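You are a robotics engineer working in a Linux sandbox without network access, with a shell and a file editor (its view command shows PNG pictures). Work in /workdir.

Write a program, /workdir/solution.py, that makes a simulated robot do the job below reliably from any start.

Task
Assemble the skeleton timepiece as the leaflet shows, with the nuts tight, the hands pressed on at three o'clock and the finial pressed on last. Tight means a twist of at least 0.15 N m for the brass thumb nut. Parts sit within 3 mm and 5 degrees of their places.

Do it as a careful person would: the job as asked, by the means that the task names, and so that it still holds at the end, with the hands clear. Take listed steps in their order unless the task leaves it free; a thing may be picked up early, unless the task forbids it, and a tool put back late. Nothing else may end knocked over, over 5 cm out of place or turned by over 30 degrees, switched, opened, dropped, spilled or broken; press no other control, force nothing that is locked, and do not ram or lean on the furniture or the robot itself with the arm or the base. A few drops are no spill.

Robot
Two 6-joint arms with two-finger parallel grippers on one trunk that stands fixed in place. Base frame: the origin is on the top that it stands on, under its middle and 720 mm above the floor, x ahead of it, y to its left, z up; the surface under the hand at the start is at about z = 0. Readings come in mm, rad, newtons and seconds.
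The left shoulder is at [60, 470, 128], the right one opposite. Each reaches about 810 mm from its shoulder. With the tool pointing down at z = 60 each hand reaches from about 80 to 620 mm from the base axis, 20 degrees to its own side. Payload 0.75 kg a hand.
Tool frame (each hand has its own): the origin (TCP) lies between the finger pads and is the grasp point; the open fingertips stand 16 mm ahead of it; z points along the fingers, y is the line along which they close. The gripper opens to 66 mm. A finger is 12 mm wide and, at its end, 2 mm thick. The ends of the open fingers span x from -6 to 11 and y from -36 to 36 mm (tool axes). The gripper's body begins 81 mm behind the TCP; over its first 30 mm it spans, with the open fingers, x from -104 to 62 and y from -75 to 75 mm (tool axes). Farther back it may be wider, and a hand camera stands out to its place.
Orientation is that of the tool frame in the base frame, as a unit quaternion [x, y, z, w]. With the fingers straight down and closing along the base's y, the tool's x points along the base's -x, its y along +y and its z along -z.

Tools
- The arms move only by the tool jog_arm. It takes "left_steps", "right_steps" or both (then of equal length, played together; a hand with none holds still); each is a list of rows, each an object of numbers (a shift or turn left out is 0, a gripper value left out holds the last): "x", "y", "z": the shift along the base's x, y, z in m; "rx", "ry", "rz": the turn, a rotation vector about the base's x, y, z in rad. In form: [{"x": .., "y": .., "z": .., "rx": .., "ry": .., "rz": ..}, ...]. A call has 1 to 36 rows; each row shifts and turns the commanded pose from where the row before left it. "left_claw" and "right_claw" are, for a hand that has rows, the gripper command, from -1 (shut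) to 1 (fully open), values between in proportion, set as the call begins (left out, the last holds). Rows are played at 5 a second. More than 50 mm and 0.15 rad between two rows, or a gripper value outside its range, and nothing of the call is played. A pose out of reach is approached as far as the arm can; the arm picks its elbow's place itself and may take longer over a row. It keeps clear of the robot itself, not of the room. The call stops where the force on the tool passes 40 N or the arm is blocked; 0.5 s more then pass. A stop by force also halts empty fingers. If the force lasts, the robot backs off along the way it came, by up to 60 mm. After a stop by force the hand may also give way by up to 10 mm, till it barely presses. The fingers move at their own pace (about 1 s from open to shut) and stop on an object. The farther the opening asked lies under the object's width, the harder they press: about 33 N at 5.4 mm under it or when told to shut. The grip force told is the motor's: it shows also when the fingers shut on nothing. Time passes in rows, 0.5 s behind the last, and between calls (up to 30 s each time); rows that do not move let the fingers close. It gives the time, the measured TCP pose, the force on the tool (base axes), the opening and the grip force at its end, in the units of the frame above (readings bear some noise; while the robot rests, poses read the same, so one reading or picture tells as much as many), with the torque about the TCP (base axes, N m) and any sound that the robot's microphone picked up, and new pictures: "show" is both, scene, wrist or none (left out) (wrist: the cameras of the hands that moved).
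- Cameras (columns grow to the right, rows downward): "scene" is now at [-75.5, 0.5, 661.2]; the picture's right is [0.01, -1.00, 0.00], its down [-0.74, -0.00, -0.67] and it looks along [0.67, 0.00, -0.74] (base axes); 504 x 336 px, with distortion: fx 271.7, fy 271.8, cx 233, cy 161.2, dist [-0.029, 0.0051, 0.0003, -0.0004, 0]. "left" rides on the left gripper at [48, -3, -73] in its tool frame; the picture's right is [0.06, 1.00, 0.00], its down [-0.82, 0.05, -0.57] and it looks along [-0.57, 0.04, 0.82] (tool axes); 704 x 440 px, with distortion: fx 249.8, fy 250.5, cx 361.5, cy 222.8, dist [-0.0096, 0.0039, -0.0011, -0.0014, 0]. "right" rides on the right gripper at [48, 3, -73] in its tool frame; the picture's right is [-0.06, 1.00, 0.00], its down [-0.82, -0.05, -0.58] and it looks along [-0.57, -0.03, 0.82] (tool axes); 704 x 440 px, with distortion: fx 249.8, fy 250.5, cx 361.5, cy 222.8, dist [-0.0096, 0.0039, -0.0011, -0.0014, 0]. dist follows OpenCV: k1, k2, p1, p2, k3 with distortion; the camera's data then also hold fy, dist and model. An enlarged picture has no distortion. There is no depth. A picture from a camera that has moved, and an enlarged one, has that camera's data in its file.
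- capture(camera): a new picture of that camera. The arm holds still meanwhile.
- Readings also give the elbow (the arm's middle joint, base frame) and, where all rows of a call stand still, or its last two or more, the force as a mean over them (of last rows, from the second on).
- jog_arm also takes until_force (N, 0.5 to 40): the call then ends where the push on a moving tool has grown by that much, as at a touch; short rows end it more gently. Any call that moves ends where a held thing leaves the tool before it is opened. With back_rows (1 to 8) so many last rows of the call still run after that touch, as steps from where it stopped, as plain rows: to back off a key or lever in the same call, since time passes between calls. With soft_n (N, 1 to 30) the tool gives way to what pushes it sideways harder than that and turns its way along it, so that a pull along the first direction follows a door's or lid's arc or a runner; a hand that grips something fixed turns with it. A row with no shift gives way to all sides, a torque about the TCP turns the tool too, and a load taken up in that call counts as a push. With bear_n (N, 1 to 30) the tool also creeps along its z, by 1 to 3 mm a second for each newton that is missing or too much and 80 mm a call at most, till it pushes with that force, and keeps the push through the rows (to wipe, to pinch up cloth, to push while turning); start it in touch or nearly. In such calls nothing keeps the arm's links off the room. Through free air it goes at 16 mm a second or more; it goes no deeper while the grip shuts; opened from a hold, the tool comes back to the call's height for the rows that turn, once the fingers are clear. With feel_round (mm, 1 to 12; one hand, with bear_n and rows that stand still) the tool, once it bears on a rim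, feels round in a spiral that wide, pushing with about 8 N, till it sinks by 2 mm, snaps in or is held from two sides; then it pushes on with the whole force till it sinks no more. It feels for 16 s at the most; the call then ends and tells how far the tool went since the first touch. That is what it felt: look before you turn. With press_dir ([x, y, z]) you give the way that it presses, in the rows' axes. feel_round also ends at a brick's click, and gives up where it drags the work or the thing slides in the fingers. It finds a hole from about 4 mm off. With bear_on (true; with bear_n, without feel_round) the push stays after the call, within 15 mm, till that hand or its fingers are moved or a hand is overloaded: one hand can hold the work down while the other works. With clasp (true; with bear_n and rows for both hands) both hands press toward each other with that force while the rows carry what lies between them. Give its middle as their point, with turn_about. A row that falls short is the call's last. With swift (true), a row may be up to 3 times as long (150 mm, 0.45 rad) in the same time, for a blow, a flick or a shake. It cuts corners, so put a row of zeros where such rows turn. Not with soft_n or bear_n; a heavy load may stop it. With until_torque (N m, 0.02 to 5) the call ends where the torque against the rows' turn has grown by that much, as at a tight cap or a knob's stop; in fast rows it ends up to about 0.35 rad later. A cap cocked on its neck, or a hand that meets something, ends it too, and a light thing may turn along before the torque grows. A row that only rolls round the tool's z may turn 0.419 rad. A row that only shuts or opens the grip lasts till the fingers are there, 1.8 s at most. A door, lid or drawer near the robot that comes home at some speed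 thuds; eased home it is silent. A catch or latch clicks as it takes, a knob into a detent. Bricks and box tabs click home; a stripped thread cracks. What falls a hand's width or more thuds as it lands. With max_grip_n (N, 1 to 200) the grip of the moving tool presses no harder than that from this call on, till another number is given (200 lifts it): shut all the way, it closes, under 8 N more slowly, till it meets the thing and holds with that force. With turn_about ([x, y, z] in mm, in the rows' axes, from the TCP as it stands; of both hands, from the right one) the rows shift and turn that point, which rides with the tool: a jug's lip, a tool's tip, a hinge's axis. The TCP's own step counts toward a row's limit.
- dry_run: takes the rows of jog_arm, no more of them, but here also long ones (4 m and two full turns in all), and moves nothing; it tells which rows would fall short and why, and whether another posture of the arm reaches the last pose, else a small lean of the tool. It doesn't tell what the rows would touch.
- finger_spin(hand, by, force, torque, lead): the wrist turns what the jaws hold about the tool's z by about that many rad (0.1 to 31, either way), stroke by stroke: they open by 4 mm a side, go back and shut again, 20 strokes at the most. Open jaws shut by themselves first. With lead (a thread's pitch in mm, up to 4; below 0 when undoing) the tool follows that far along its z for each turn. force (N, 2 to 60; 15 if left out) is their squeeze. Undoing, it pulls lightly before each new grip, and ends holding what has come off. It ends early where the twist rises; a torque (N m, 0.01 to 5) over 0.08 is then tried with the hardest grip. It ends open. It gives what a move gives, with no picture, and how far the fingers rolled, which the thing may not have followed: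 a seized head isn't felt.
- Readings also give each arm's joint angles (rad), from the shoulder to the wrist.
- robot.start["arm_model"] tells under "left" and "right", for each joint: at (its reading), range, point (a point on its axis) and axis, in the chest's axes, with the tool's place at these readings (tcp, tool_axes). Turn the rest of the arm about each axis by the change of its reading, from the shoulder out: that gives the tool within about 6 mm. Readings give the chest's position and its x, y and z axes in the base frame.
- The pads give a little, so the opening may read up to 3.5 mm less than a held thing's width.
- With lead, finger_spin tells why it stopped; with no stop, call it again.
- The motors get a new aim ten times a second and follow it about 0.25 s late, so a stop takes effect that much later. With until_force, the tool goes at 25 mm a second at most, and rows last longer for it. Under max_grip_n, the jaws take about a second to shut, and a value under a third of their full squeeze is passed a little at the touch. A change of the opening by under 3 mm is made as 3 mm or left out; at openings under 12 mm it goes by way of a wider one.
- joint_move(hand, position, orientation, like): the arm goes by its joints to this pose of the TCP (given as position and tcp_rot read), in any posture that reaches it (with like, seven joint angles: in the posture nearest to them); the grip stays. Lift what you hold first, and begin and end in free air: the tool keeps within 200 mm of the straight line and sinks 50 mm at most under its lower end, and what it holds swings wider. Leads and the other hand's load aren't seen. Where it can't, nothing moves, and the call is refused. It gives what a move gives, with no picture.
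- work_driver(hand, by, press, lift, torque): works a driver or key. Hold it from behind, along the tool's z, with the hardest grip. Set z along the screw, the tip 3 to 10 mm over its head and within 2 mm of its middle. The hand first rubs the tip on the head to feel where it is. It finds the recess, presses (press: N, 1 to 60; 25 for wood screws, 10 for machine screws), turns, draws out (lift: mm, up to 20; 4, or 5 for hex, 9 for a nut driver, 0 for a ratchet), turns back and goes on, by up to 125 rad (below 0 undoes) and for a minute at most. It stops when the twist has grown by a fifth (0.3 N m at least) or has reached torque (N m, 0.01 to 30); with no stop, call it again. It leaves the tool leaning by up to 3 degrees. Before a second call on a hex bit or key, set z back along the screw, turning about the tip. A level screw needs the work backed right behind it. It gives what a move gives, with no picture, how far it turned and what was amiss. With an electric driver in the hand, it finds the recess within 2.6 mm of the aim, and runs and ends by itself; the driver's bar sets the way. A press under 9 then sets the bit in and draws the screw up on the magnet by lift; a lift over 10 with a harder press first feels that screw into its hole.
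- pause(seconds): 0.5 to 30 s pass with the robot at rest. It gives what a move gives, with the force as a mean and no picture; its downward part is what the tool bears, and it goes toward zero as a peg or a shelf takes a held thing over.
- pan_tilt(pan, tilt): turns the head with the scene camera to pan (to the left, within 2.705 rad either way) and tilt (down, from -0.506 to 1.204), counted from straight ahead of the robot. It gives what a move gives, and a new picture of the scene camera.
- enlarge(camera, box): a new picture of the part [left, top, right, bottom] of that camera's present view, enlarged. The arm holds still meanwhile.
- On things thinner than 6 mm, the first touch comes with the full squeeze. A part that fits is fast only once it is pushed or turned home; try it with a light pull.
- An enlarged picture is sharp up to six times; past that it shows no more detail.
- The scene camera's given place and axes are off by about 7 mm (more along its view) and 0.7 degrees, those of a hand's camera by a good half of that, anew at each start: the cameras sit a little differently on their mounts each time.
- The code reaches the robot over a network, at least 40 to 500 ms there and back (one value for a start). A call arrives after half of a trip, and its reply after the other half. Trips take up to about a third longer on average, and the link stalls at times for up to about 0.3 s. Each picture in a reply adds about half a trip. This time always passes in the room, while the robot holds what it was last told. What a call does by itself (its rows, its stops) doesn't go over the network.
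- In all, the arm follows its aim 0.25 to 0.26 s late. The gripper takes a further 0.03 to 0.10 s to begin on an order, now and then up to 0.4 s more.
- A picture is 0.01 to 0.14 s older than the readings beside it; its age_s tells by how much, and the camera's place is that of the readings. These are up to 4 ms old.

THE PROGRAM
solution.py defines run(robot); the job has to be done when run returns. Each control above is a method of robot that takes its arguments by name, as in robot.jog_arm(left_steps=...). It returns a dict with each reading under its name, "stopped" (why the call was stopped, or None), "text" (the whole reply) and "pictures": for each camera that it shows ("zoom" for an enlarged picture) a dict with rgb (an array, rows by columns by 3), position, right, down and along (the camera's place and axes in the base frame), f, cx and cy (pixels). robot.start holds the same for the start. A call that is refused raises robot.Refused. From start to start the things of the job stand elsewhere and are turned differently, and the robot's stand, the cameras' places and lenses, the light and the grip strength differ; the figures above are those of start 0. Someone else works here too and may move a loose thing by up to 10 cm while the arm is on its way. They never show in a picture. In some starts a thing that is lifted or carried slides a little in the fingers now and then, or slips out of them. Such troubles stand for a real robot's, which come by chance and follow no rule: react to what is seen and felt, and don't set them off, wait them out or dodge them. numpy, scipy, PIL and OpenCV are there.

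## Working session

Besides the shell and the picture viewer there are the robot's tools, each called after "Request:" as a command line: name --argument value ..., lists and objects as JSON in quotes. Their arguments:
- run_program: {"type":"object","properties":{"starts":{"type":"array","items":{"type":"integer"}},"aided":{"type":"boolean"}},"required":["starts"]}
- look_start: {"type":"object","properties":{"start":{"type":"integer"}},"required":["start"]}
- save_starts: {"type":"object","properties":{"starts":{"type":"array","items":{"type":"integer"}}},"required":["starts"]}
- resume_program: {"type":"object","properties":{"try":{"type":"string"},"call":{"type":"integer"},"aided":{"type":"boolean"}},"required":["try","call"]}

Start 0 reads:
t: 0.0
left_position: [304.1, 181.6, 267.3]
left_tcp_rot: [0.002, 1.0, 0.007, -0.006]
left_wrist_force: [-1.2, 0.1, 0.2]
left_torque: [0.01, 0.04, -0.02]
left_grip_width: 65.9
left_gripper_force: 0.0
left_joint angles: [0.869, 0.086, 0.0, 1.333, 0.0, 1.742, 0.866]
left_elbow: [115.2, 405.1, 422.0]
right_position: [335.1, -106.0, 228.0]
right_tcp_rot: [-0.004, 1.0, -0.008, -0.006]
right_wrist_force: [0.1, 0.5, 0.5]
right_torque: [0.01, -0.01, 0.0]
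right_grip_width: 65.9
right_gripper_force: 0.1
right_joint angles: [0.923, 0.367, 0.0, 1.066, 0.0, 1.728, 0.916]
right_elbow: [157.9, -340.1, 387.1]
chest position: [0.1, -0.0, 128.0]
chest axes: [[1.0, 0.0, 0.0], [0.0, 1.0, 0.0], [0.0, 0.0, 1.0]]
head pan, tilt: [0.007, 0.833]
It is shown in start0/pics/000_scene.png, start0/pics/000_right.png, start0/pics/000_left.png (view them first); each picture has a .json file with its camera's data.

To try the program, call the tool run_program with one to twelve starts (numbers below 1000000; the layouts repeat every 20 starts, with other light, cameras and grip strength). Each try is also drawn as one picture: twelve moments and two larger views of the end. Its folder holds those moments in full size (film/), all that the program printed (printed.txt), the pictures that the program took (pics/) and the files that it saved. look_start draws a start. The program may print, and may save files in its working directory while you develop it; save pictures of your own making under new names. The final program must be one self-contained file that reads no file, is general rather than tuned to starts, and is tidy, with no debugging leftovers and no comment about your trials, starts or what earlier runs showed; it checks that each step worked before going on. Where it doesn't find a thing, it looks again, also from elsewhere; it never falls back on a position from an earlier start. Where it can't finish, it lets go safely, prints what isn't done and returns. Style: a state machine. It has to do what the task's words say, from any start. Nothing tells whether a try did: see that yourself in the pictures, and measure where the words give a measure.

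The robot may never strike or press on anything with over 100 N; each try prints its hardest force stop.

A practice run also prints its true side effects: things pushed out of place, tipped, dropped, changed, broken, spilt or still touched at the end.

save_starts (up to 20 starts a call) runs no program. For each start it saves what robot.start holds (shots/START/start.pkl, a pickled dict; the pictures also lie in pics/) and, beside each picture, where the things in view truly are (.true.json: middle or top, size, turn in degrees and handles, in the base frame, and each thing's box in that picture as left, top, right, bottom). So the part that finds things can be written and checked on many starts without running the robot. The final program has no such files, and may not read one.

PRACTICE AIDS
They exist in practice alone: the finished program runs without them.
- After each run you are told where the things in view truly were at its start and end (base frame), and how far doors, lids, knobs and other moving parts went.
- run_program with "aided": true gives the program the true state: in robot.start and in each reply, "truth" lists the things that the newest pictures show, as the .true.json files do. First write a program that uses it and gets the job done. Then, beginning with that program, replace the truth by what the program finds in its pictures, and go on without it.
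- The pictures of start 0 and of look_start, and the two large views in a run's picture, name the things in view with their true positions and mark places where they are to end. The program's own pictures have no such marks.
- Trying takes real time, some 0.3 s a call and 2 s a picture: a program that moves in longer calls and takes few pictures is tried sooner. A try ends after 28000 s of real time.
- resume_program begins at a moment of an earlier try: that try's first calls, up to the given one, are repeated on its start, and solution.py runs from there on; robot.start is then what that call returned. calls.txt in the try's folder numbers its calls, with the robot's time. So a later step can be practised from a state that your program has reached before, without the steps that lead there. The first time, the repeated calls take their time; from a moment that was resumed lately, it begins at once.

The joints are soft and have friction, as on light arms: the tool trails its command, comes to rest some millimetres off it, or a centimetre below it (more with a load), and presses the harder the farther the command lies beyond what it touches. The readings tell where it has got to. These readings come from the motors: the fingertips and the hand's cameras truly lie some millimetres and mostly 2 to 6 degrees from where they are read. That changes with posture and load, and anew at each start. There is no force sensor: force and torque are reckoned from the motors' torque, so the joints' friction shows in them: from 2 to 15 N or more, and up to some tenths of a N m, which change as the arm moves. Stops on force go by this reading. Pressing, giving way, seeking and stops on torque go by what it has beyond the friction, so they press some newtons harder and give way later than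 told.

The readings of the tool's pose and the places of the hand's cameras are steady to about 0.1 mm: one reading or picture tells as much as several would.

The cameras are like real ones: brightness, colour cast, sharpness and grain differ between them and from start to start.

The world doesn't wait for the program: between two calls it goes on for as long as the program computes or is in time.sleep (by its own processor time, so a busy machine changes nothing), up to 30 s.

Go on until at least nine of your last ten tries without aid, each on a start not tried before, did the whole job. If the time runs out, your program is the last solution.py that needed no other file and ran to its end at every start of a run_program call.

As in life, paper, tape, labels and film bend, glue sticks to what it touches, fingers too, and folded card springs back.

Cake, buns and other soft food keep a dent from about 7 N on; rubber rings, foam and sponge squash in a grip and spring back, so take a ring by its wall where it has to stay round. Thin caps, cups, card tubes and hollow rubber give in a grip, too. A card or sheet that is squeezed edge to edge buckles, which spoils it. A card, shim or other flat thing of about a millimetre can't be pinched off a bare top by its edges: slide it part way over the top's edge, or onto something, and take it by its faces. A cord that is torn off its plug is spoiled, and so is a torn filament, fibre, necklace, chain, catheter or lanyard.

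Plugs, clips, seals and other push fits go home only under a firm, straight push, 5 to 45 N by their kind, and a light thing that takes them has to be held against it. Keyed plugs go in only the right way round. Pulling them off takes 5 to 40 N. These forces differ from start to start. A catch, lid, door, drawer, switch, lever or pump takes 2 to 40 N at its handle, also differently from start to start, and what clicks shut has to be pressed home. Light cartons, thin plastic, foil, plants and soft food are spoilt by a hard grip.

```bash
cd /workdir; ls -laR . | head -50; cat start0/pics/*.json; nproc; free -g; python3 -c "import cv2, scipy, numpy; print(cv2.__version__, scipy.__version__, numpy.__version__)"
```

```text
.:
total 16
drwxr-xr-x  4 agent agent 4096 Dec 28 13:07 .
drwxr-xr-x 22 root  root  4096 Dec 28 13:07 ..
drwxr-xr-x  2 agent agent 4096 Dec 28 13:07 pics
drwxr-xr-x  3 agent agent 4096 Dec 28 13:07 start0

./pics:
total 8
drwxr-xr-x 2 agent agent 4096 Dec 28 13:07 .
drwxr-xr-x 4 agent agent 4096 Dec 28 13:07 ..

./start0:
total 12
drwxr-xr-x 3 agent agent 4096 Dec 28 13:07 .
drwxr-xr-x 4 agent agent 4096 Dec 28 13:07 ..
drwxr-xr-x 2 agent agent 4096 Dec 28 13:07 pics

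./start0/pics:
total 1104
drwxr-xr-x 2 agent agent   4096 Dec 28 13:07 .
drwxr-xr-x 3 agent agent   4096 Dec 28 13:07 ..
-rw-r--r-- 1 agent agent    274 Jan  1  1970 000_left.json
-rw-r--r-- 1 agent agent 451069 Jan  1  1970 000_left.png
-rw-r--r-- 1 agent agent    278 Jan  1  1970 000_right.json
-rw-r--r-- 1 agent agent 394759 Jan  1  1970 000_right.png
-rw-r--r-- 1 agent agent    267 Jan  1  1970 000_scene.json
-rw-r--r-- 1 agent agent 255851 Jan  1  1970 000_scene.png
{"position": [257.3, 176.6, 341.2], "right": [-0.0556, 0.9984, 0.0171], "down": [0.8236, 0.0362, 0.566], "along": [0.5645, 0.0456, -0.8242], "f": 249.8, "cx": 361.5, "cy": 222.8, "fy": 250.5, "dist": [-0.0096, 0.0039, -0.0011, -0.0014, 0], "model": "radial", "age_s": 0.029}{"position": [287.6, -102.4, 301.4], "right": [0.0541, 0.9985, -0.0144], "down": [0.8231, -0.0363, 0.5668], "along": [0.5654, -0.0425, -0.8238], "f": 249.8, "cx": 361.5, "cy": 222.8, "fy": 250.5, "dist": [-0.0096, 0.0039, -0.0011, -0.0014, 0], "model": "radial", "age_s": 0.024}{"position": [-75.5, 0.5, 661.2], "right": [0.0063, -1.0, 0.0], "down": [-0.7396, -0.0047, -0.6731], "along": [0.673, 0.0042, -0.7396], "f": 271.7, "cx": 233.0, "cy": 161.2, "fy": 271.8, "dist": [-0.029, 0.0051, 0.0003, -0.0004, 0], "model": "radial", "age_s": 0.036}2
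               total        used        free      shared  buff/cache   available
Mem:               3           0           3           0           0           3
Swap:              0           0           0
4.12.0 1.16.1 2.3.5
```

View /workdir/start0/pics/000_scene.png

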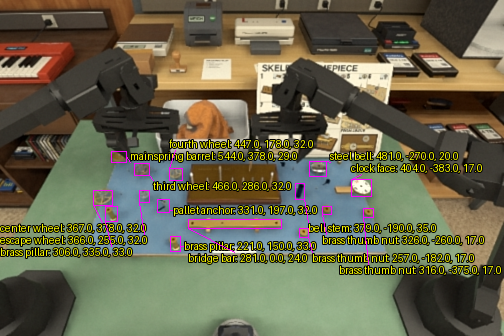

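View /workdir/start0/pics/000_right.png

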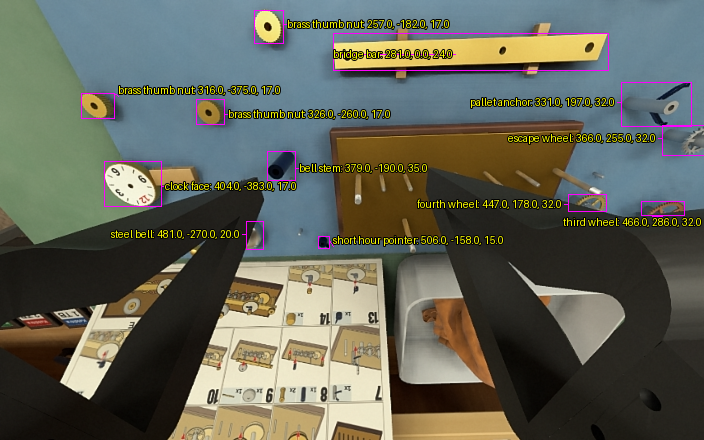

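View /workdir/start0/pics/000_left.png

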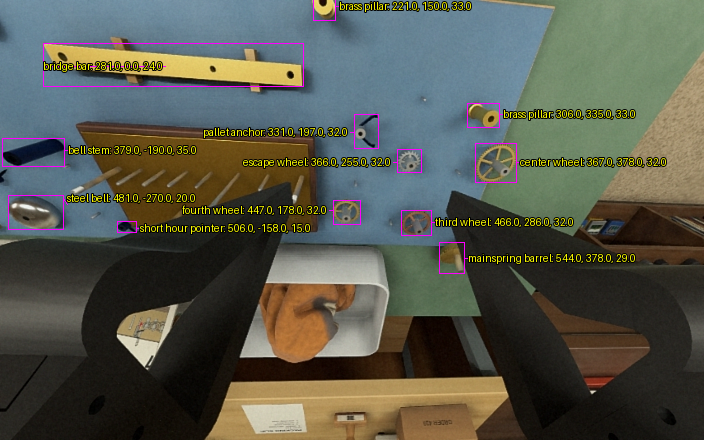

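Request:
save_starts --starts '[0,1,2,3,4,5,6,7,8,9,10,11,12,13,14,15,16,17,18,19]'

```text
shots/0: start.pkl, pics/000_scene.true.json, pics/000_right.true.json, pics/000_left.true.json
shots/1: start.pkl, pics/000_scene.true.json, pics/000_right.true.json, pics/000_left.true.json
shots/2: start.pkl, pics/000_scene.true.json, pics/000_right.true.json, pics/000_left.true.json
shots/3: start.pkl, pics/000_scene.true.json, pics/000_right.true.json, pics/000_left.true.json
shots/4: start.pkl, pics/000_scene.true.json, pics/000_right.true.json, pics/000_left.true.json
shots/5: start.pkl, pics/000_scene.true.json, pics/000_right.true.json, pics/000_left.true.json
shots/6: start.pkl, pics/000_scene.true.json, pics/000_right.true.json, pics/000_left.true.json
shots/7: start.pkl, pics/000_scene.true.json, pics/000_right.true.json, pics/000_left.true.json
shots/8: start.pkl, pics/000_scene.true.json, pics/000_right.true.json, pics/000_left.true.json
shots/9: start.pkl, pics/000_scene.true.json, pics/000_right.true.json, pics/000_left.true.json
shots/10: start.pkl, pics/000_scene.true.json, pics/000_right.true.json, pics/000_left.true.json
shots/11: start.pkl, pics/000_scene.true.json, pics/000_right.true.json, pics/000_left.true.json
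shots/12: start.pkl, pics/000_scene.true.json, pics/000_right.true.json, pics/000_left.true.json
shots/13: start.pkl, pics/000_scene.true.json, pics/000_right.true.json, pics/000_left.true.json
shots/14: start.pkl, pics/000_scene.true.json, pics/000_right.true.json, pics/000_left.true.json
shots/15: start.pkl, pics/000_scene.true.json, pics/000_right.true.json, pics/000_left.true.json
shots/16: start.pkl, pics/000_scene.true.json, pics/000_right.true.json, pics/000_left.true.json
shots/17: start.pkl, pics/000_scene.true.json, pics/000_right.true.json, pics/000_left.true.json
shots/18: start.pkl, pics/000_scene.true.json, pics/000_right.true.json, pics/000_left.true.json
shots/19: start.pkl, pics/000_scene.true.json, pics/000_right.true.json, pics/000_left.true.json
```

Request:
look_start --start 1

```text
t: 0.0
left_position: [319.5, 150.9, 228.7]
left_tcp_rot: [0.002, 1.0, 0.008, -0.007]
left_wrist_force: [0.5, 0.3, 0.4]
left_torque: [0.01, -0.01, -0.02]
left_grip_width: 66.0
left_gripper_force: 0.1
left_joint angles: [0.888, 0.194, 0.0, 1.319, 0.0, 1.649, 0.883]
left_elbow: [132.9, 379.9, 410.9]
right_position: [335.8, -108.1, 262.7]
right_tcp_rot: [-0.004, 1.0, -0.007, -0.006]
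right_wrist_force: [-0.7, 0.5, 0.5]
right_torque: [-0.01, 0.01, 0.02]
right_grip_width: 66.0
right_gripper_force: 0.1
right_joint angles: [0.918, 0.391, 0.0, 0.911, 0.002, 1.859, 0.909]
right_elbow: [163.0, -335.0, 383.0]
chest position: [0.0, -0.1, 127.9]
chest axes: [[1.0, 0.0, 0.0], [0.0, 1.0, 0.0], [0.0, 0.0, 1.0]]
pictures: runs/002_start1/pics/000_scene.png, runs/002_start1/pics/000_right.png, runs/002_start1/pics/000_left.png
```

```bash
cd /workdir; cat shots/0/pics/000_scene.true.json | python3 -m json.tool --compact | head -c 6000; echo; cat shots/0/pics/000_right.true.json | head -c 6000; echo; python3 -c "
import pickle
d=pickle.load(open('shots/0/start.pkl','rb'))
for k,v in d.items():
    if k=='pictures':
        for c,p in v.items(): print(c,{a:(b if a!='rgb' else b.shape) for a,b in p.items()})
    else: print(k,repr(v))
"
```

```text
{"time_s":0.0,"things":[{"name":"mainspring barrel","centre":[544.0,378.0,29.0],"size":[59.0,59.0,44.0],"yaw":-170.0,"tilt":19,"foot_top_z":[-3.0,61.0],"box":[111,151,126,162]},{"name":"center wheel","centre":[367.0,378.0,32.0],"size":[53.0,53.0,44.0],"yaw":-173.0,"tilt":0,"foot_top_z":[10.0,54.0],"box":[93,190,112,205]},{"name":"third wheel","centre":[466.0,286.0,32.0],"size":[45.0,45.0,44.0],"yaw":130.0,"tilt":0,"foot_top_z":[10.0,54.0],"box":[134,163,149,175]},{"name":"fourth wheel","centre":[447.0,178.0,32.0],"size":[39.0,39.0,44.0],"yaw":26.0,"tilt":0,"foot_top_z":[10.0,54.0],"box":[169,168,182,180]},{"name":"escape wheel","centre":[366.0,255.0,32.0],"size":[29.0,29.0,44.0],"yaw":-90.0,"tilt":0,"foot_top_z":[10.0,54.0],"box":[139,190,149,202]},{"name":"pallet anchor","centre":[331.0,197.0,32.0],"size":[25.0,39.0,44.0],"yaw":-90.0,"tilt":0,"foot_top_z":[10.0,54.0],"box":[157,199,169,212]},{"name":"brass pillar","centre":[306.0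,335.0,33.0],"size":[18.0,18.0,45.0],"yaw":-90.0,"tilt":0,"foot_top_z":[10.0,55.0],"box":[105,206,117,221]},{"name":"brass pillar","centre":[221.0,150.0,33.0],"size":[18.0,18.0,45.0],"yaw":66.0,"tilt":0,"foot_top_z":[10.0,55.0],"box":[170,236,180,251]},{"name":"bridge bar","centre":[281.0,0.0,24.0],"size":[248.0,20.0,8.0],"yaw":-90.0,"tilt":0,"foot_top_z":[20.0,28.0],"box":[188,219,281,228]},{"name":"clock face","centre":[404.0,-383.0,17.0],"size":[56.0,56.0,13.0],"yaw":-66.0,"tilt":0,"foot_top_z":[10.0,23.0],"box":[351,179,371,196]},{"name":"bell stem","centre":[379.0,-190.0,35.0],"size":[16.0,16.0,50.0],"yaw":-122.0,"tilt":0,"foot_top_z":[10.0,60.0],"box":[295,183,304,199]},{"name":"steel bell","centre":[481.0,-270.0,20.0],"size":[52.0,52.0,20.0],"yaw":-90.0,"tilt":0,"foot_top_z":[10.0,30.0],"box":[309,161,326,176]},{"name":"brass thumb nut","centre":[257.0,-182.0,17.0],"size":[23.0,23.0,13.0],"yaw":125.0,"tilt":0,"foot_top_z":[10.0,23.0],"box":[299,228,308,237]},{"name":"brass thumb nut","centre":[326.0,-260.0,17.0],"size":[23.0,23.0,13.0],"yaw":-90.0,"tilt":0,"foot_top_z":[10.0,23.0],"box":[322,206,331,214]},{"name":"brass thumb nut","centre":[316.0,-375.0,17.0],"size":[23.0,23.0,13.0],"yaw":177.0,"tilt":0,"foot_top_z":[10.0,23.0],"box":[363,208,373,217]},{"name":"short hour pointer","centre":[506.0,-158.0,15.0],"size":[23.0,12.0,10.0],"yaw":28.0,"tilt":0,"foot_top_z":[10.0,20.0]}]}

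{"time_s": 0.0, "things": [{"name": "mainspring barrel", "centre": [544.0, 378.0, 29.0], "size": [59.0, 59.0, 44.0], "yaw": -170.0, "tilt": 19, "foot_top_z": [-3.0, 61.0]}, {"name": "center wheel", "centre": [367.0, 378.0, 32.0], "size": [53.0, 53.0, 44.0], "yaw": -173.0, "tilt": 0, "foot_top_z": [10.0, 54.0]}, {"name": "third wheel", "centre": [466.0, 286.0, 32.0], "size": [45.0, 45.0, 44.0], "yaw": 130.0, "tilt": 0, "foot_top_z": [10.0, 54.0], "box": [641, 201, 684, 215]}, {"name": "fourth wheel", "centre": [447.0, 178.0, 32.0], "size": [39.0, 39.0, 44.0], "yaw": 26.0, "tilt": 0, "foot_top_z": [10.0, 54.0], "box": [568, 194, 606, 211]}, {"name": "escape wheel", "centre": [366.0, 255.0, 32.0], "size": [29.0, 29.0, 44.0], "yaw": -90.0, "tilt": 0, "foot_top_z": [10.0, 54.0], "box": [662, 125, 722, 155]}, {"name": "pallet anchor", "centre": [331.0, 197.0, 32.0], "size": [25.0, 39.0, 44.0], "yaw": -90.0, "tilt": 0, "foot_top_z": [10.0, 54.0], "box": [621, 82, 691, 126]}, {"name": "brass pillar", "centre": [306.0, 335.0, 33.0], "size": [18.0, 18.0, 45.0], "yaw": -90.0, "tilt": 0, "foot_top_z": [10.0, 55.0]}, {"name": "brass pillar", "centre": [221.0, 150.0, 33.0], "size": [18.0, 18.0, 45.0], "yaw": 66.0, "tilt": 0, "foot_top_z": [10.0, 55.0]}, {"name": "bridge bar", "centre": [281.0, 0.0, 24.0], "size": [248.0, 20.0, 8.0], "yaw": -90.0, "tilt": 0, "foot_top_z": [20.0, 28.0], "box": [333, 33, 608, 70]}, {"name": "clock face", "centre": [404.0, -383.0, 17.0], "size": [56.0, 56.0, 13.0], "yaw": -66.0, "tilt": 0, "foot_top_z": [10.0, 23.0], "box": [104, 161, 161, 206]}, {"name": "bell stem", "centre": [379.0, -190.0, 35.0], "size": [16.0, 16.0, 50.0], "yaw": -122.0, "tilt": 0, "foot_top_z": [10.0, 60.0], "box": [267, 151, 295, 180]}, {"name": "steel bell", "centre": [481.0, -270.0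, 20.0], "size": [52.0, 52.0, 20.0], "yaw": -90.0, "tilt": 0, "foot_top_z": [10.0, 30.0], "box": [246, 221, 263, 249]}, {"name": "brass thumb nut", "centre": [257.0, -182.0, 17.0], "size": [23.0, 23.0, 13.0], "yaw": 125.0, "tilt": 0, "foot_top_z": [10.0, 23.0], "box": [254, 10, 283, 43]}, {"name": "brass thumb nut", "centre": [326.0, -260.0, 17.0], "size": [23.0, 23.0, 13.0], "yaw": -90.0, "tilt": 0, "foot_top_z": [10.0, 23.0], "box": [196, 99, 224, 124]}, {"name": "brass thumb nut", "centre": [316.0, -375.0, 17.0], "size": [23.0, 23.0, 13.0], "yaw": 177.0, "tilt": 0, "foot_top_z": [10.0, 23.0], "box": [81, 93, 114, 118]}, {"name": "short hour pointer", "centre": [506.0, -158.0, 15.0], "size": [23.0, 12.0, 10.0], "yaw": 28.0, "tilt": 0, "foot_top_z": [10.0, 20.0], "box": [318, 236, 329, 248]}]}
stopped None
text 't: 0.0\nleft_position: [304.1, 181.6, 267.3]\nleft_tcp_rot: [0.002, 1.0, 0.007, -0.006]\nleft_wrist_force: [-1.2, 0.1, 0.2]\nleft_torque: [0.01, 0.04, -0.02]\nleft_grip_width: 65.9\nleft_gripper_force: 0.0\nleft_joint angles: [0.869, 0.086, 0.0, 1.333, 0.0, 1.742, 0.866]\nleft_elbow: [115.2, 405.1, 422.0]\nright_position: [335.1, -106.0, 228.0]\nright_tcp_rot: [-0.004, 1.0, -0.008, -0.006]\nright_wrist_force: [0.1, 0.5, 0.5]\nright_torque: [0.01, -0.01, 0.0]\nright_grip_width: 65.9\nright_gripper_force: 0.1\nright_joint angles: [0.923, 0.367, 0.0, 1.066, 0.0, 1.728, 0.916]\nright_elbow: [157.9, -340.1, 387.1]\nchest position: [0.1, -0.0, 128.0]\nchest axes: [[1.0, 0.0, 0.0], [0.0, 1.0, 0.0], [0.0, 0.0, 1.0]]\nhead pan, tilt: [0.007, 0.833]'
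t 0.0
left_position [304.1, 181.6, 267.3]
left_tcp_rot [0.002, 1.0, 0.007, -0.006]
left_wrist_force [-1.2, 0.1, 0.2]
left_torque [0.01, 0.04, -0.02]
left_grip_width 65.9
left_gripper_force 0.0
left_joint angles [0.869, 0.086, 0.0, 1.333, 0.0, 1.742, 0.866]
left_elbow [115.2, 405.1, 422.0]
right_position [335.1, -106.0, 228.0]
right_tcp_rot [-0.004, 1.0, -0.008, -0.006]
right_wrist_force [0.1, 0.5, 0.5]
right_torque [0.01, -0.01, 0.0]
right_grip_width 65.9
right_gripper_force 0.1
right_joint angles [0.923, 0.367, 0.0, 1.066, 0.0, 1.728, 0.916]
right_elbow [157.9, -340.1, 387.1]
chest position [0.1, -0.0, 128.0]
chest axes [[1.0, 0.0, 0.0], [0.0, 1.0, 0.0], [0.0, 0.0, 1.0]]
head pan, tilt [0.007, 0.833]
scene {'position': array([-7.550e+01,  5.000e-01,  6.612e+02]), 'right': array([ 0.0063, -1.    ,  0.    ]), 'down': array([-0.7396, -0.0047, -0.6731]), 'along': array([ 0.673 ,  0.0042, -0.7396]), 'f': 271.7, 'cx': 233.0, 'cy': 161.2, 'fy': 271.8, 'dist': array([-0.029 ,  0.0051,  0.0003, -0.0004,  0.    ]), 'model': 'radial', 'age_s': 0.036, 'rgb': (336, 504, 3)}
right {'position': array([ 287.6, -102.4,  301.4]), 'right': array([ 0.0541,  0.9985, -0.0144]), 'down': array([ 0.8231, -0.0363,  0.5668]), 'along': array([ 0.5654, -0.0425, -0.8238]), 'f': 249.8, 'cx': 361.5, 'cy': 222.8, 'fy': 250.5, 'dist': array([-0.0096,  0.0039, -0.0011, -0.0014,  0.    ]), 'model': 'radial', 'age_s': 0.024, 'rgb': (440, 704, 3)}
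left {'position': array([257.3, 176.6, 341.2]), 'right': array([-0.0556,  0.9984,  0.0171]), 'down': array([0.8236, 0.0362, 0.566 ]), 'along': array([ 0.5645,  0.0456, -0.8242]), 'f': 249.8, 'cx': 361.5, 'cy': 222.8, 'fy': 250.5, 'dist': array([-0.0096,  0.0039, -0.0011, -0.0014,  0.    ]), 'model': 'radial', 'age_s': 0.029, 'rgb': (440, 704, 3)}
arm_model {'left': {'at': [0.86865, 0.08604, 0.00017, 1.33361, 0.00035, 1.74166, 0.86516], 'range': [[-3.05433, 3.05433], [-1.81514, 1.22173], [0.0, 0.0], [0.03491, 3.10669], [-3.05433, 3.05433], [-1.8326, 2.19911], [-3.05433, 3.05433]], 'point': [[60.0, 470.0, -48.0], [60.0, 470.0, 0.0], [60.0, 470.0, 0.0], [115.0, 405.0, 293.8], [242.7, 254.1, 323.9], [306.5, 178.6, 339.0], [305.2, 180.2, 234.3]], 'axis': [[0.0, 0.0, -1.0], [0.7634, 0.6459, 0.0], [0.0, 0.0, 0.0], [0.7634, 0.6459, 0.0], [-0.6385, 0.7547, -0.1507], [0.7635, 0.6458, -0.0003], [0.013, -0.0148, 0.9998]], 'slides': [False, False, False, False, False, False, False], 'tcp': [304.0, 181.6, 139.3], 'tool_axes': [[-0.9999, 0.0027, 0.0122], [0.0029, 0.9999, 0.0148], [-0.0122, 0.0148, -0.9998]]}, 'right': {'at': [0.92398, 0.36634, 0.0, 1.06709, 0.00035, 1.72805, 0.91612], 'range': [[-3.05433, 3.05433], [-1.81514, 1.22173], [0.0, 0.0], [0.03491, 3.10669], [-3.05433, 3.05433], [-1.8326, 2.19911], [-3.05433, 3.05433]], 'point': [[60.0, -470.0, -48.0], [60.0, -470.0, 0.0], [60.0, -470.0, 0.0], [158.3, -339.9, 258.8], [277.7, -181.8, 286.2], [337.4, -102.7, 299.9], [336.1, -104.4, 195.1]], 'axis': [[0.0, 0.0, 1.0], [-0.798, 0.6027, 0.0], [0.0, 0.0, 0.0], [-0.798, 0.6027, 0.0], [0.597, 0.7904, 0.1369], [-0.798, 0.6027, 0.0004], [-0.0123, -0.0156, -0.9998]], 'slides': [False, False, False, False, False, False, False], 'tcp': [335.0, -105.9, 100.2], 'tool_axes': [[-0.9999, -0.007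, 0.0116], [-0.0072, 0.9999, -0.0155], [-0.0115, -0.0156, -0.9998]]}}
```

View /workdir/runs/002_start1/pics/000_scene.png

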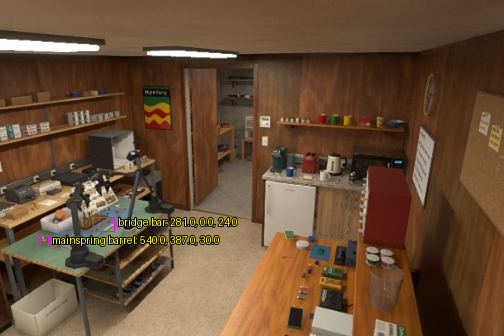

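```bash
cd /workdir; mkdir -p dev view; cat > dev/mont.py <<'E'
import pickle, numpy as np, cv2
for cam in ['scene','left','right']:
    ims=[]
    for s in range(20):
        d=pickle.load(open(f'shots/{s}/start.pkl','rb'))
        p=d['pictures'][cam]
        im=p['rgb'][:,:,::-1].copy()
        if cam=='scene' or True: print(s,cam,im.shape,p['position'],p['along'],p['f'],p['cx'],p['cy'],p.get('dist'),p.get('model'),d.get('head pan, tilt'))
        im=cv2.resize(im,(480,310),interpolation=cv2.INTER_AREA)
        cv2.putText(im,str(s),(5,20),0,0.7,(0,255,255),2)
        ims.append(im)
    cv2.imwrite(f'view/all_{cam}.png',np.vstack([np.hstack(ims[i*4:i*4+4]) for i in range(5)]))
E
python3 dev/mont.py
```

```text
0 scene (336, 504, 3) [-7.550e+01  5.000e-01  6.612e+02] [ 0.673   0.0042 -0.7396] 271.7 233.0 161.2 [-0.029   0.0051  0.0003 -0.0004  0.    ] radial [0.007, 0.833]
1 scene (336, 504, 3) [-1726.   1960.   1345.4] [ 0.3514 -0.8952 -0.2741] 326.4 233.0 161.2 [-0.029   0.0051  0.0003 -0.0004  0.    ] radial None
2 scene (336, 504, 3) [-1723.   1564.   1268.2] [ 0.3753 -0.8887 -0.2633] 275.3 233.0 161.2 [-0.029   0.0051  0.0003 -0.0004  0.    ] radial None
3 scene (336, 504, 3) [-1831.2  1465.6  1295.3] [ 0.4059 -0.8735 -0.269 ] 274.2 233.0 161.2 [-0.029   0.0051  0.0003 -0.0004  0.    ] radial None
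4 scene (336, 504, 3) [-1451.9  1712.4  1051.6] [ 0.3063 -0.9349 -0.1791] 284.1 233.0 161.2 [-0.029   0.0051  0.0003 -0.0004  0.    ] radial None
5 scene (336, 504, 3) [-1450.6  1730.5  1147.8] [ 0.2949 -0.9237 -0.2444] 283.6 233.0 161.2 [-0.029   0.0051  0.0003 -0.0004  0.    ] radial None
6 scene (336, 504, 3) [ -599.7 -2638.8  1010.5] [ 0.3341  0.8919 -0.3048] 458.0 233.0 161.2 [-0.029   0.0051  0.0003 -0.0004  0.    ] radial None
7 scene (336, 504, 3) [-1800.8  1588.5  1049.5] [ 0.4189 -0.8949 -0.1538] 277.9 233.0 161.2 [-0.029   0.0051  0.0003 -0.0004  0.    ] radial None
8 scene (336, 504, 3) [-1390.   1706.4  1280.8] [ 0.2617 -0.919  -0.2949] 285.1 233.0 161.2 [-0.029   0.0051  0.0003 -0.0004  0.    ] radial None
9 scene (336, 504, 3) [-1729.3  1535.8  1346. ] [ 0.3663 -0.8799 -0.3026] 277.4 233.0 161.2 [-0.029   0.0051  0.0003 -0.0004  0.    ] radial None
10 scene (336, 504, 3) [-1699.9  1644.3   955.5] [ 0.3813 -0.9162 -0.1232] 285.5 233.0 161.2 [-0.029   0.0051  0.0003 -0.0004  0.    ] radial None
11 scene (336, 504, 3) [-1505.9  1620.5  1267.3] [ 0.2965 -0.911  -0.2867] 283.5 233.0 161.2 [-0.029   0.0051  0.0003 -0.0004  0.    ] radial None
12 scene (336, 504, 3) [-1794.7  1572.8  1316.2] [ 0.3924 -0.8711 -0.2953] 275.3 233.0 161.2 [-0.029   0.0051  0.0003 -0.0004  0.    ] radial None
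13 scene (336, 504, 3) [-1186.6  1767.3  1296.2] [ 0.2006 -0.9244 -0.3243] 281.5 233.0 161.2 [-0.029   0.0051  0.0003 -0.0004  0.    ] radial None
14 scene (336, 504, 3) [-1825.3  1563.4  1121.2] [ 0.4157 -0.889  -0.192 ] 280.7 233.0 161.2 [-0.029   0.0051  0.0003 -0.0004  0.    ] radial None
15 scene (336, 504, 3) [-1836.2  1596.4  1134.4] [ 0.4205 -0.8867 -0.1923] 278.1 233.0 161.2 [-0.029   0.0051  0.0003 -0.0004  0.    ] radial None
16 scene (336, 504, 3) [-92.   13.1 643. ] [ 0.473   0.0911 -0.8763] 220.9 233.0 161.2 [-0.029   0.0051  0.0003 -0.0004  0.    ] radial [0.19, 1.068]
17 scene (336, 504, 3) [-78.1   4.  657.5] [ 0.6382  0.0317 -0.7692] 270.4 233.0 161.2 [-0.029   0.0051  0.0003 -0.0004  0.    ] radial [0.049, 0.878]
18 scene (336, 504, 3) [-1986.   1903.9  1092. ] [ 0.4287 -0.89   -0.1553] 328.4 233.0 161.2 [-0.029   0.0051  0.0003 -0.0004  0.    ] radial None
19 scene (336, 504, 3) [-1719.6  1587.9  1250.1] [ 0.3734 -0.8877 -0.2694] 276.6 233.0 161.2 [-0.029   0.0051  0.0003 -0.0004  0.    ] radial None
0 left (440, 704, 3) [257.3 176.6 341.2] [ 0.5645  0.0456 -0.8242] 249.8 361.5 222.8 [-0.0096  0.0039 -0.0011 -0.0014  0.    ] radial [0.007, 0.833]
1 left (440, 704, 3) [272.  147.8 302.5] [ 0.5631  0.0446 -0.8252] 249.8 361.5 222.8 [-0.0096  0.0039 -0.0011 -0.0014  0.    ] radial None
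2 left (440, 704, 3) [293.8  95.5 301.4] [ 0.5639  0.048  -0.8245] 249.8 361.5 222.8 [-0.0096  0.0039 -0.0011 -0.0014  0.    ] radial None
3 left (440, 704, 3) [292.6  88.7 301.5] [ 0.5623  0.0462 -0.8256] 249.8 361.5 222.8 [-0.0096  0.0039 -0.0011 -0.0014  0.    ] radial None
4 left (440, 704, 3) [302.7  47.4 300.5] [ 0.5635  0.0457 -0.8249] 249.8 361.5 222.8 [-0.0096  0.0039 -0.0011 -0.0014  0.    ] radial None
5 left (440, 704, 3) [310.8 211.1 302.7] [ 0.5609  0.0425 -0.8267] 249.8 361.5 222.8 [-0.0096  0.0039 -0.0011 -0.0014  0.    ] radial None
6 left (440, 704, 3) [267.7 156.8 302.7] [ 0.561   0.0439 -0.8267] 249.8 361.5 222.8 [-0.0096  0.0039 -0.0011 -0.0014  0.    ] radial None
7 left (440, 704, 3) [263.8 162.9 303. ] [ 0.5621  0.0415 -0.8261] 249.8 361.5 222.8 [-0.0096  0.0039 -0.0011 -0.0014  0.    ] radial None
8 left (440, 704, 3) [276.8 137.8 302.1] [ 0.5618  0.0478 -0.8258] 249.8 361.5 222.8 [-0.0096  0.0039 -0.0011 -0.0014  0.    ] radial None
9 left (440, 704, 3) [273.9 141.5 323.9] [ 0.5613  0.0434 -0.8265] 249.8 361.5 222.8 [-0.0096  0.0039 -0.0011 -0.0014  0.    ] radial None
10 left (440, 704, 3) [289.4 107.5 301.6] [ 0.5626  0.0441 -0.8255] 249.8 361.5 222.8 [-0.0096  0.0039 -0.0011 -0.0014  0.    ] radial None
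11 left (440, 704, 3) [301.3  59.7 300.6] [ 0.5618  0.0469 -0.826 ] 249.8 361.5 222.8 [-0.0096  0.0039 -0.0011 -0.0014  0.    ] radial None
12 left (440, 704, 3) [242.4 202.  366.5] [ 0.5625  0.045  -0.8257] 249.8 361.5 222.8 [-0.0096  0.0039 -0.0011 -0.0014  0.    ] radial None
13 left (440, 704, 3) [307.5 217.6 303.4] [ 0.5612  0.0441 -0.8266] 249.8 361.5 222.8 [-0.0096  0.0039 -0.0011 -0.0014  0.    ] radial None
14 left (440, 704, 3) [263.7 164.4 330.1] [ 0.562   0.0454 -0.8259] 249.8 361.5 222.8 [-0.0096  0.0039 -0.0011 -0.0014  0.    ] radial None
15 left (440, 704, 3) [259.6 172.2 326.3] [ 0.5621  0.0444 -0.8259] 249.8 361.5 222.8 [-0.0096  0.0039 -0.0011 -0.0014  0.    ] radial None
16 left (440, 704, 3) [264.9 165.9 340.2] [ 0.5651  0.0449 -0.8238] 249.8 361.5 222.8 [-0.0096  0.0039 -0.0011 -0.0014  0.    ] radial [0.19, 1.068]
17 left (440, 704, 3) [295.   88.9 301.1] [ 0.5618  0.0483 -0.8258] 249.8 361.5 222.8 [-0.0096  0.0039 -0.0011 -0.0014  0.    ] radial [0.049, 0.878]
18 left (440, 704, 3) [276.6 141.7 302.4] [ 0.5623  0.0437 -0.8258] 249.8 361.5 222.8 [-0.0096  0.0039 -0.0011 -0.0014  0.    ] radial None
19 left (440, 704, 3) [282.3 127.  339.9] [ 0.5633  0.0455 -0.825 ] 249.8 361.5 222.8 [-0.0096  0.0039 -0.0011 -0.0014  0.    ] radial None
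0 right (440, 704, 3) [ 287.6 -102.4  301.4] [ 0.5654 -0.0425 -0.8238] 249.8 361.5 222.8 [-0.0096  0.0039 -0.0011 -0.0014  0.    ] radial [0.007, 0.833]
1 right (440, 704, 3) [ 291.3 -104.5  332.4] [ 0.564  -0.0406 -0.8247] 249.8 361.5 222.8 [-0.0096  0.0039 -0.0011 -0.0014  0.    ] radial None
2 right (440, 704, 3) [ 254.7 -182.   349.9] [ 0.5643 -0.0444 -0.8244] 249.8 361.5 222.8 [-0.0096  0.0039 -0.0011 -0.0014  0.    ] radial None
3 right (440, 704, 3) [ 284.2 -115.   301.5] [ 0.5624 -0.0499 -0.8253] 249.8 361.5 222.8 [-0.0096  0.0039 -0.0011 -0.0014  0.    ] radial None
4 right (440, 704, 3) [ 245.  -196.9  363.9] [ 0.5624 -0.0445 -0.8256] 249.8 361.5 222.8 [-0.0096  0.0039 -0.0011 -0.0014  0.    ] radial None
5 right (440, 704, 3) [221.6 -99.2 353.6] [ 0.5645 -0.0453 -0.8242] 249.8 361.5 222.8 [-0.0096  0.0039 -0.0011 -0.0014  0.    ] radial None
6 right (440, 704, 3) [ 315.3 -203.9  302.4] [ 0.5607 -0.0429 -0.8269] 249.8 361.5 222.8 [-0.0096  0.0039 -0.0011 -0.0014  0.    ] radial None
7 right (440, 704, 3) [ 270.4 -149.9  302.7] [ 0.5643 -0.0416 -0.8245] 249.8 361.5 222.8 [-0.0096  0.0039 -0.0011 -0.0014  0.    ] radial None
8 right (440, 704, 3) [228.5 -79.2 337.9] [ 0.5652 -0.0431 -0.8238] 249.8 361.5 222.8 [-0.0096  0.0039 -0.0011 -0.0014  0.    ] radial None
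9 right (440, 704, 3) [221.9 -98.  348.1] [ 0.5636 -0.0458 -0.8248] 249.8 361.5 222.8 [-0.0096  0.0039 -0.0011 -0.0014  0.    ] radial None
10 right (440, 704, 3) [ 268.  -157.1  350.3] [ 0.5643 -0.0462 -0.8242] 249.8 361.5 222.8 [-0.0096  0.0039 -0.0011 -0.0014  0.    ] radial None
11 right (440, 704, 3) [ 278.1 -260.3  347.3] [ 0.5608 -0.0411 -0.8269] 249.8 361.5 222.8 [-0.0096  0.0039 -0.0011 -0.0014  0.    ] radial None
12 right (440, 704, 3) [235.2 -55.6 351.4] [ 0.5642 -0.0466 -0.8243] 249.8 361.5 222.8 [-0.0096  0.0039 -0.0011 -0.0014  0.    ] radial None
13 right (440, 704, 3) [ 288.2 -102.7  300.9] [ 0.563  -0.0419 -0.8254] 249.8 361.5 222.8 [-0.0096  0.0039 -0.0011 -0.0014  0.    ] radial None
14 right (440, 704, 3) [234.5 -53.6 337.8] [ 0.5641 -0.0456 -0.8244] 249.8 361.5 222.8 [-0.0096  0.0039 -0.0011 -0.0014  0.    ] radial None
15 right (440, 704, 3) [292.9 -83.9 300.4] [ 0.5606 -0.0464 -0.8267] 249.8 361.5 222.8 [-0.0096  0.0039 -0.0011 -0.0014  0.    ] radial None
16 right (440, 704, 3) [ 285.6 -112.5  301.8] [ 0.5629 -0.041  -0.8255] 249.8 361.5 222.8 [-0.0096  0.0039 -0.0011 -0.0014  0.    ] radial [0.19, 1.068]
17 right (440, 704, 3) [ 269.7 -153.5  302.3] [ 0.5628 -0.0426 -0.8256] 249.8 361.5 222.8 [-0.0096  0.0039 -0.0011 -0.0014  0.    ] radial [0.049, 0.878]
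18 right (440, 704, 3) [ 273.3 -145.1  301.7] [ 0.5621 -0.0442 -0.8259] 249.8 361.5 222.8 [-0.0096  0.0039 -0.0011 -0.0014  0.    ] radial None
19 right (440, 704, 3) [ 283.8 -117.   301.4] [ 0.5624 -0.0443 -0.8257] 249.8 361.5 222.8 [-0.0096  0.0039 -0.0011 -0.0014  0.    ] radial None
```

View /workdir/view/all_scene.png

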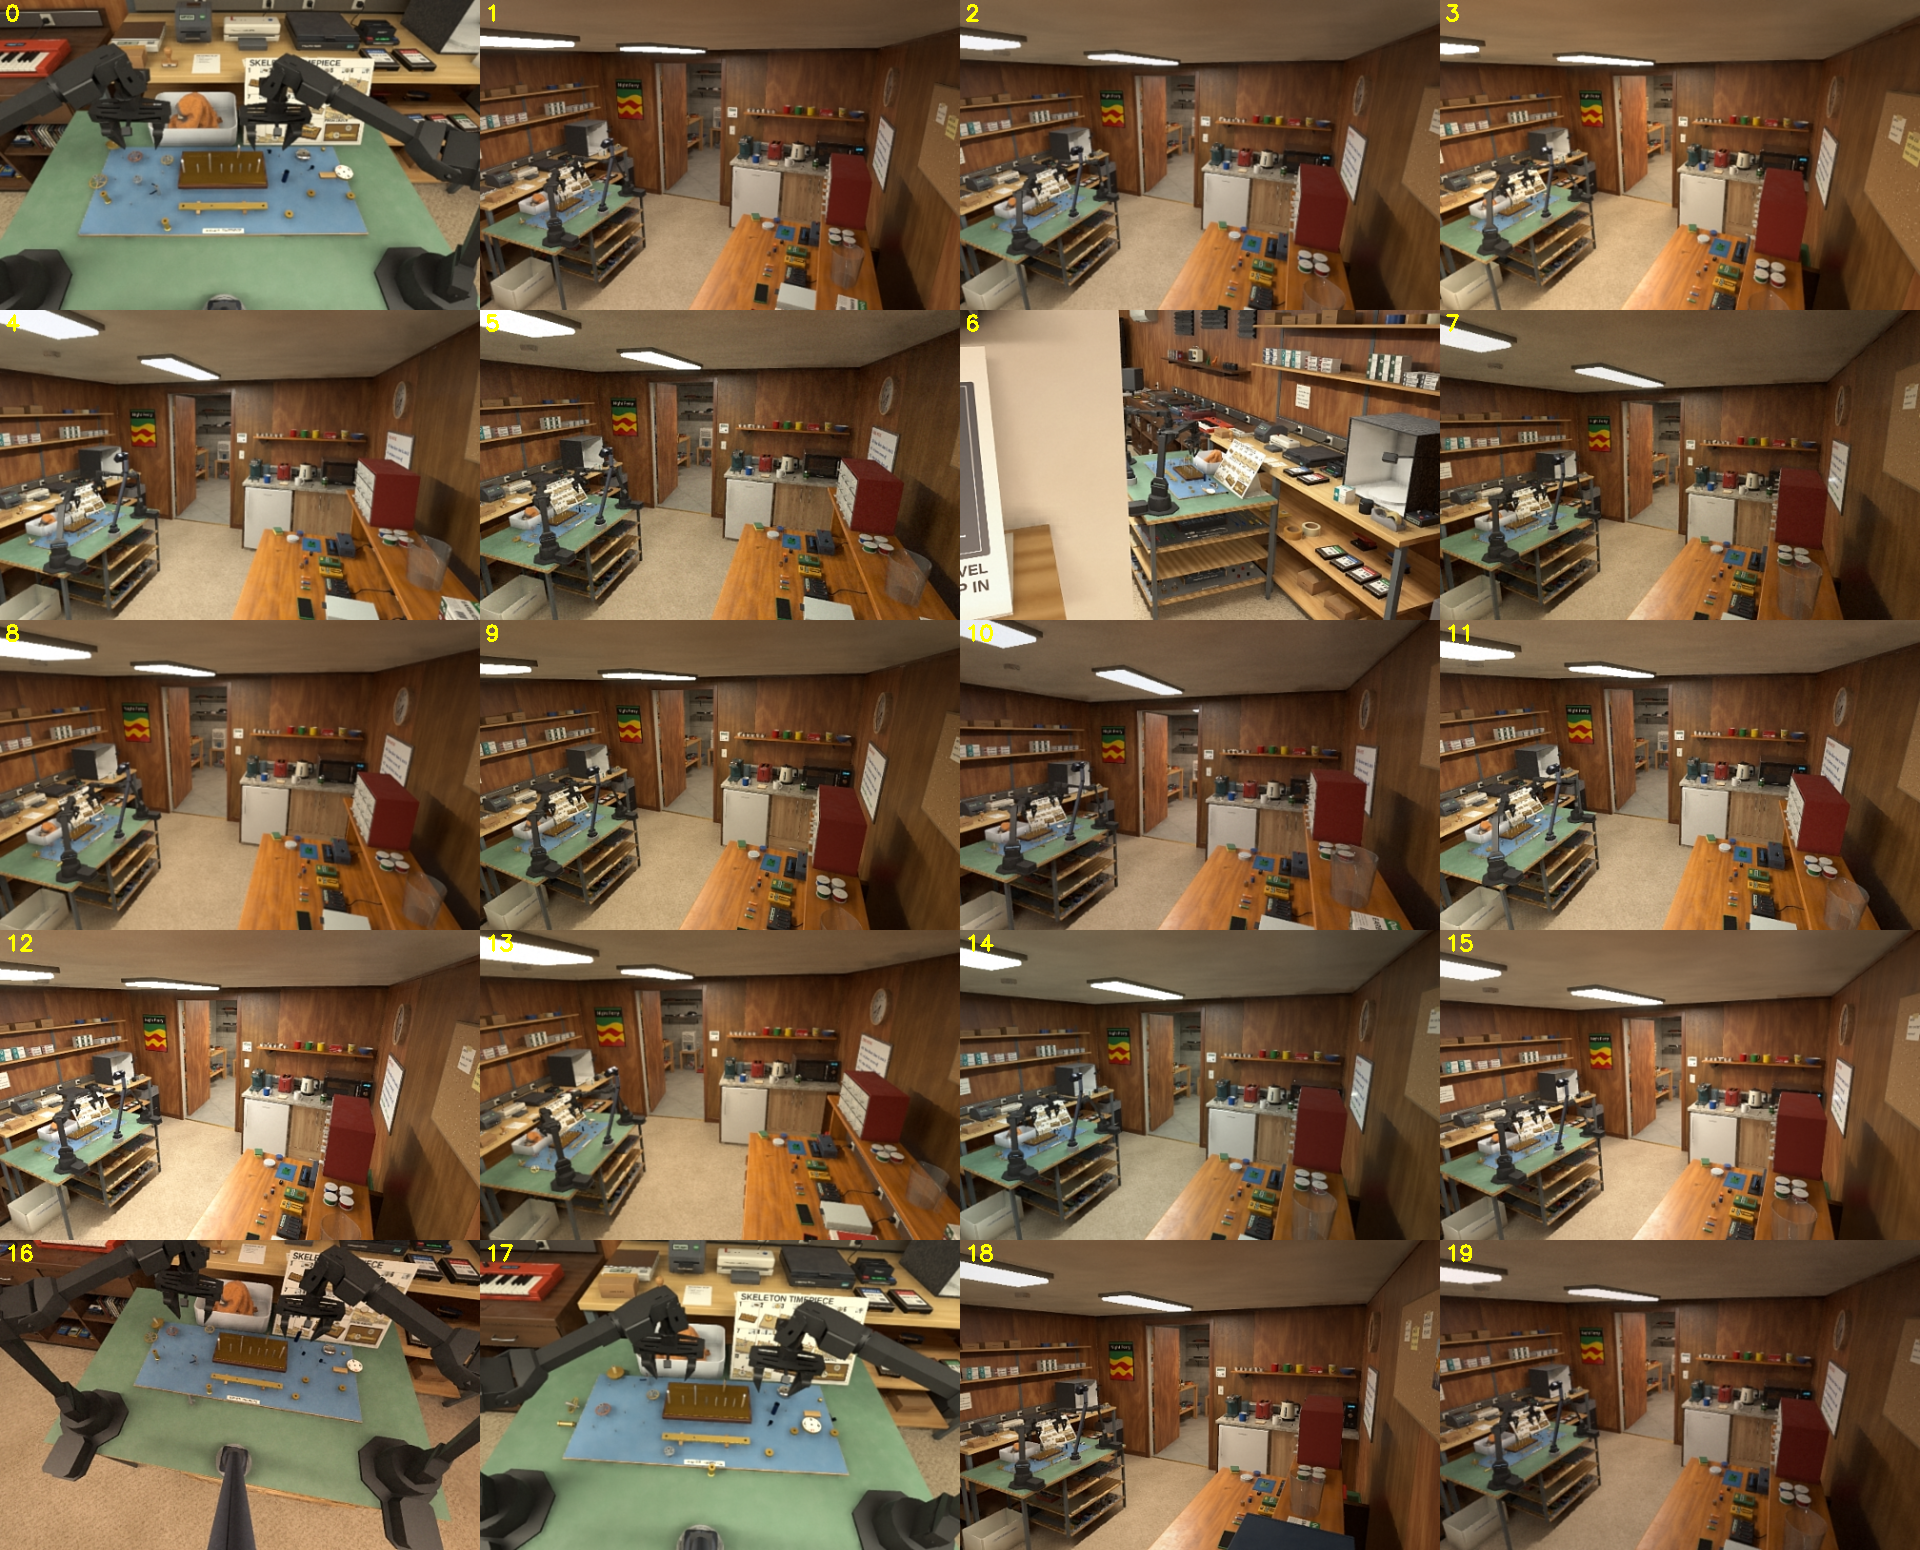

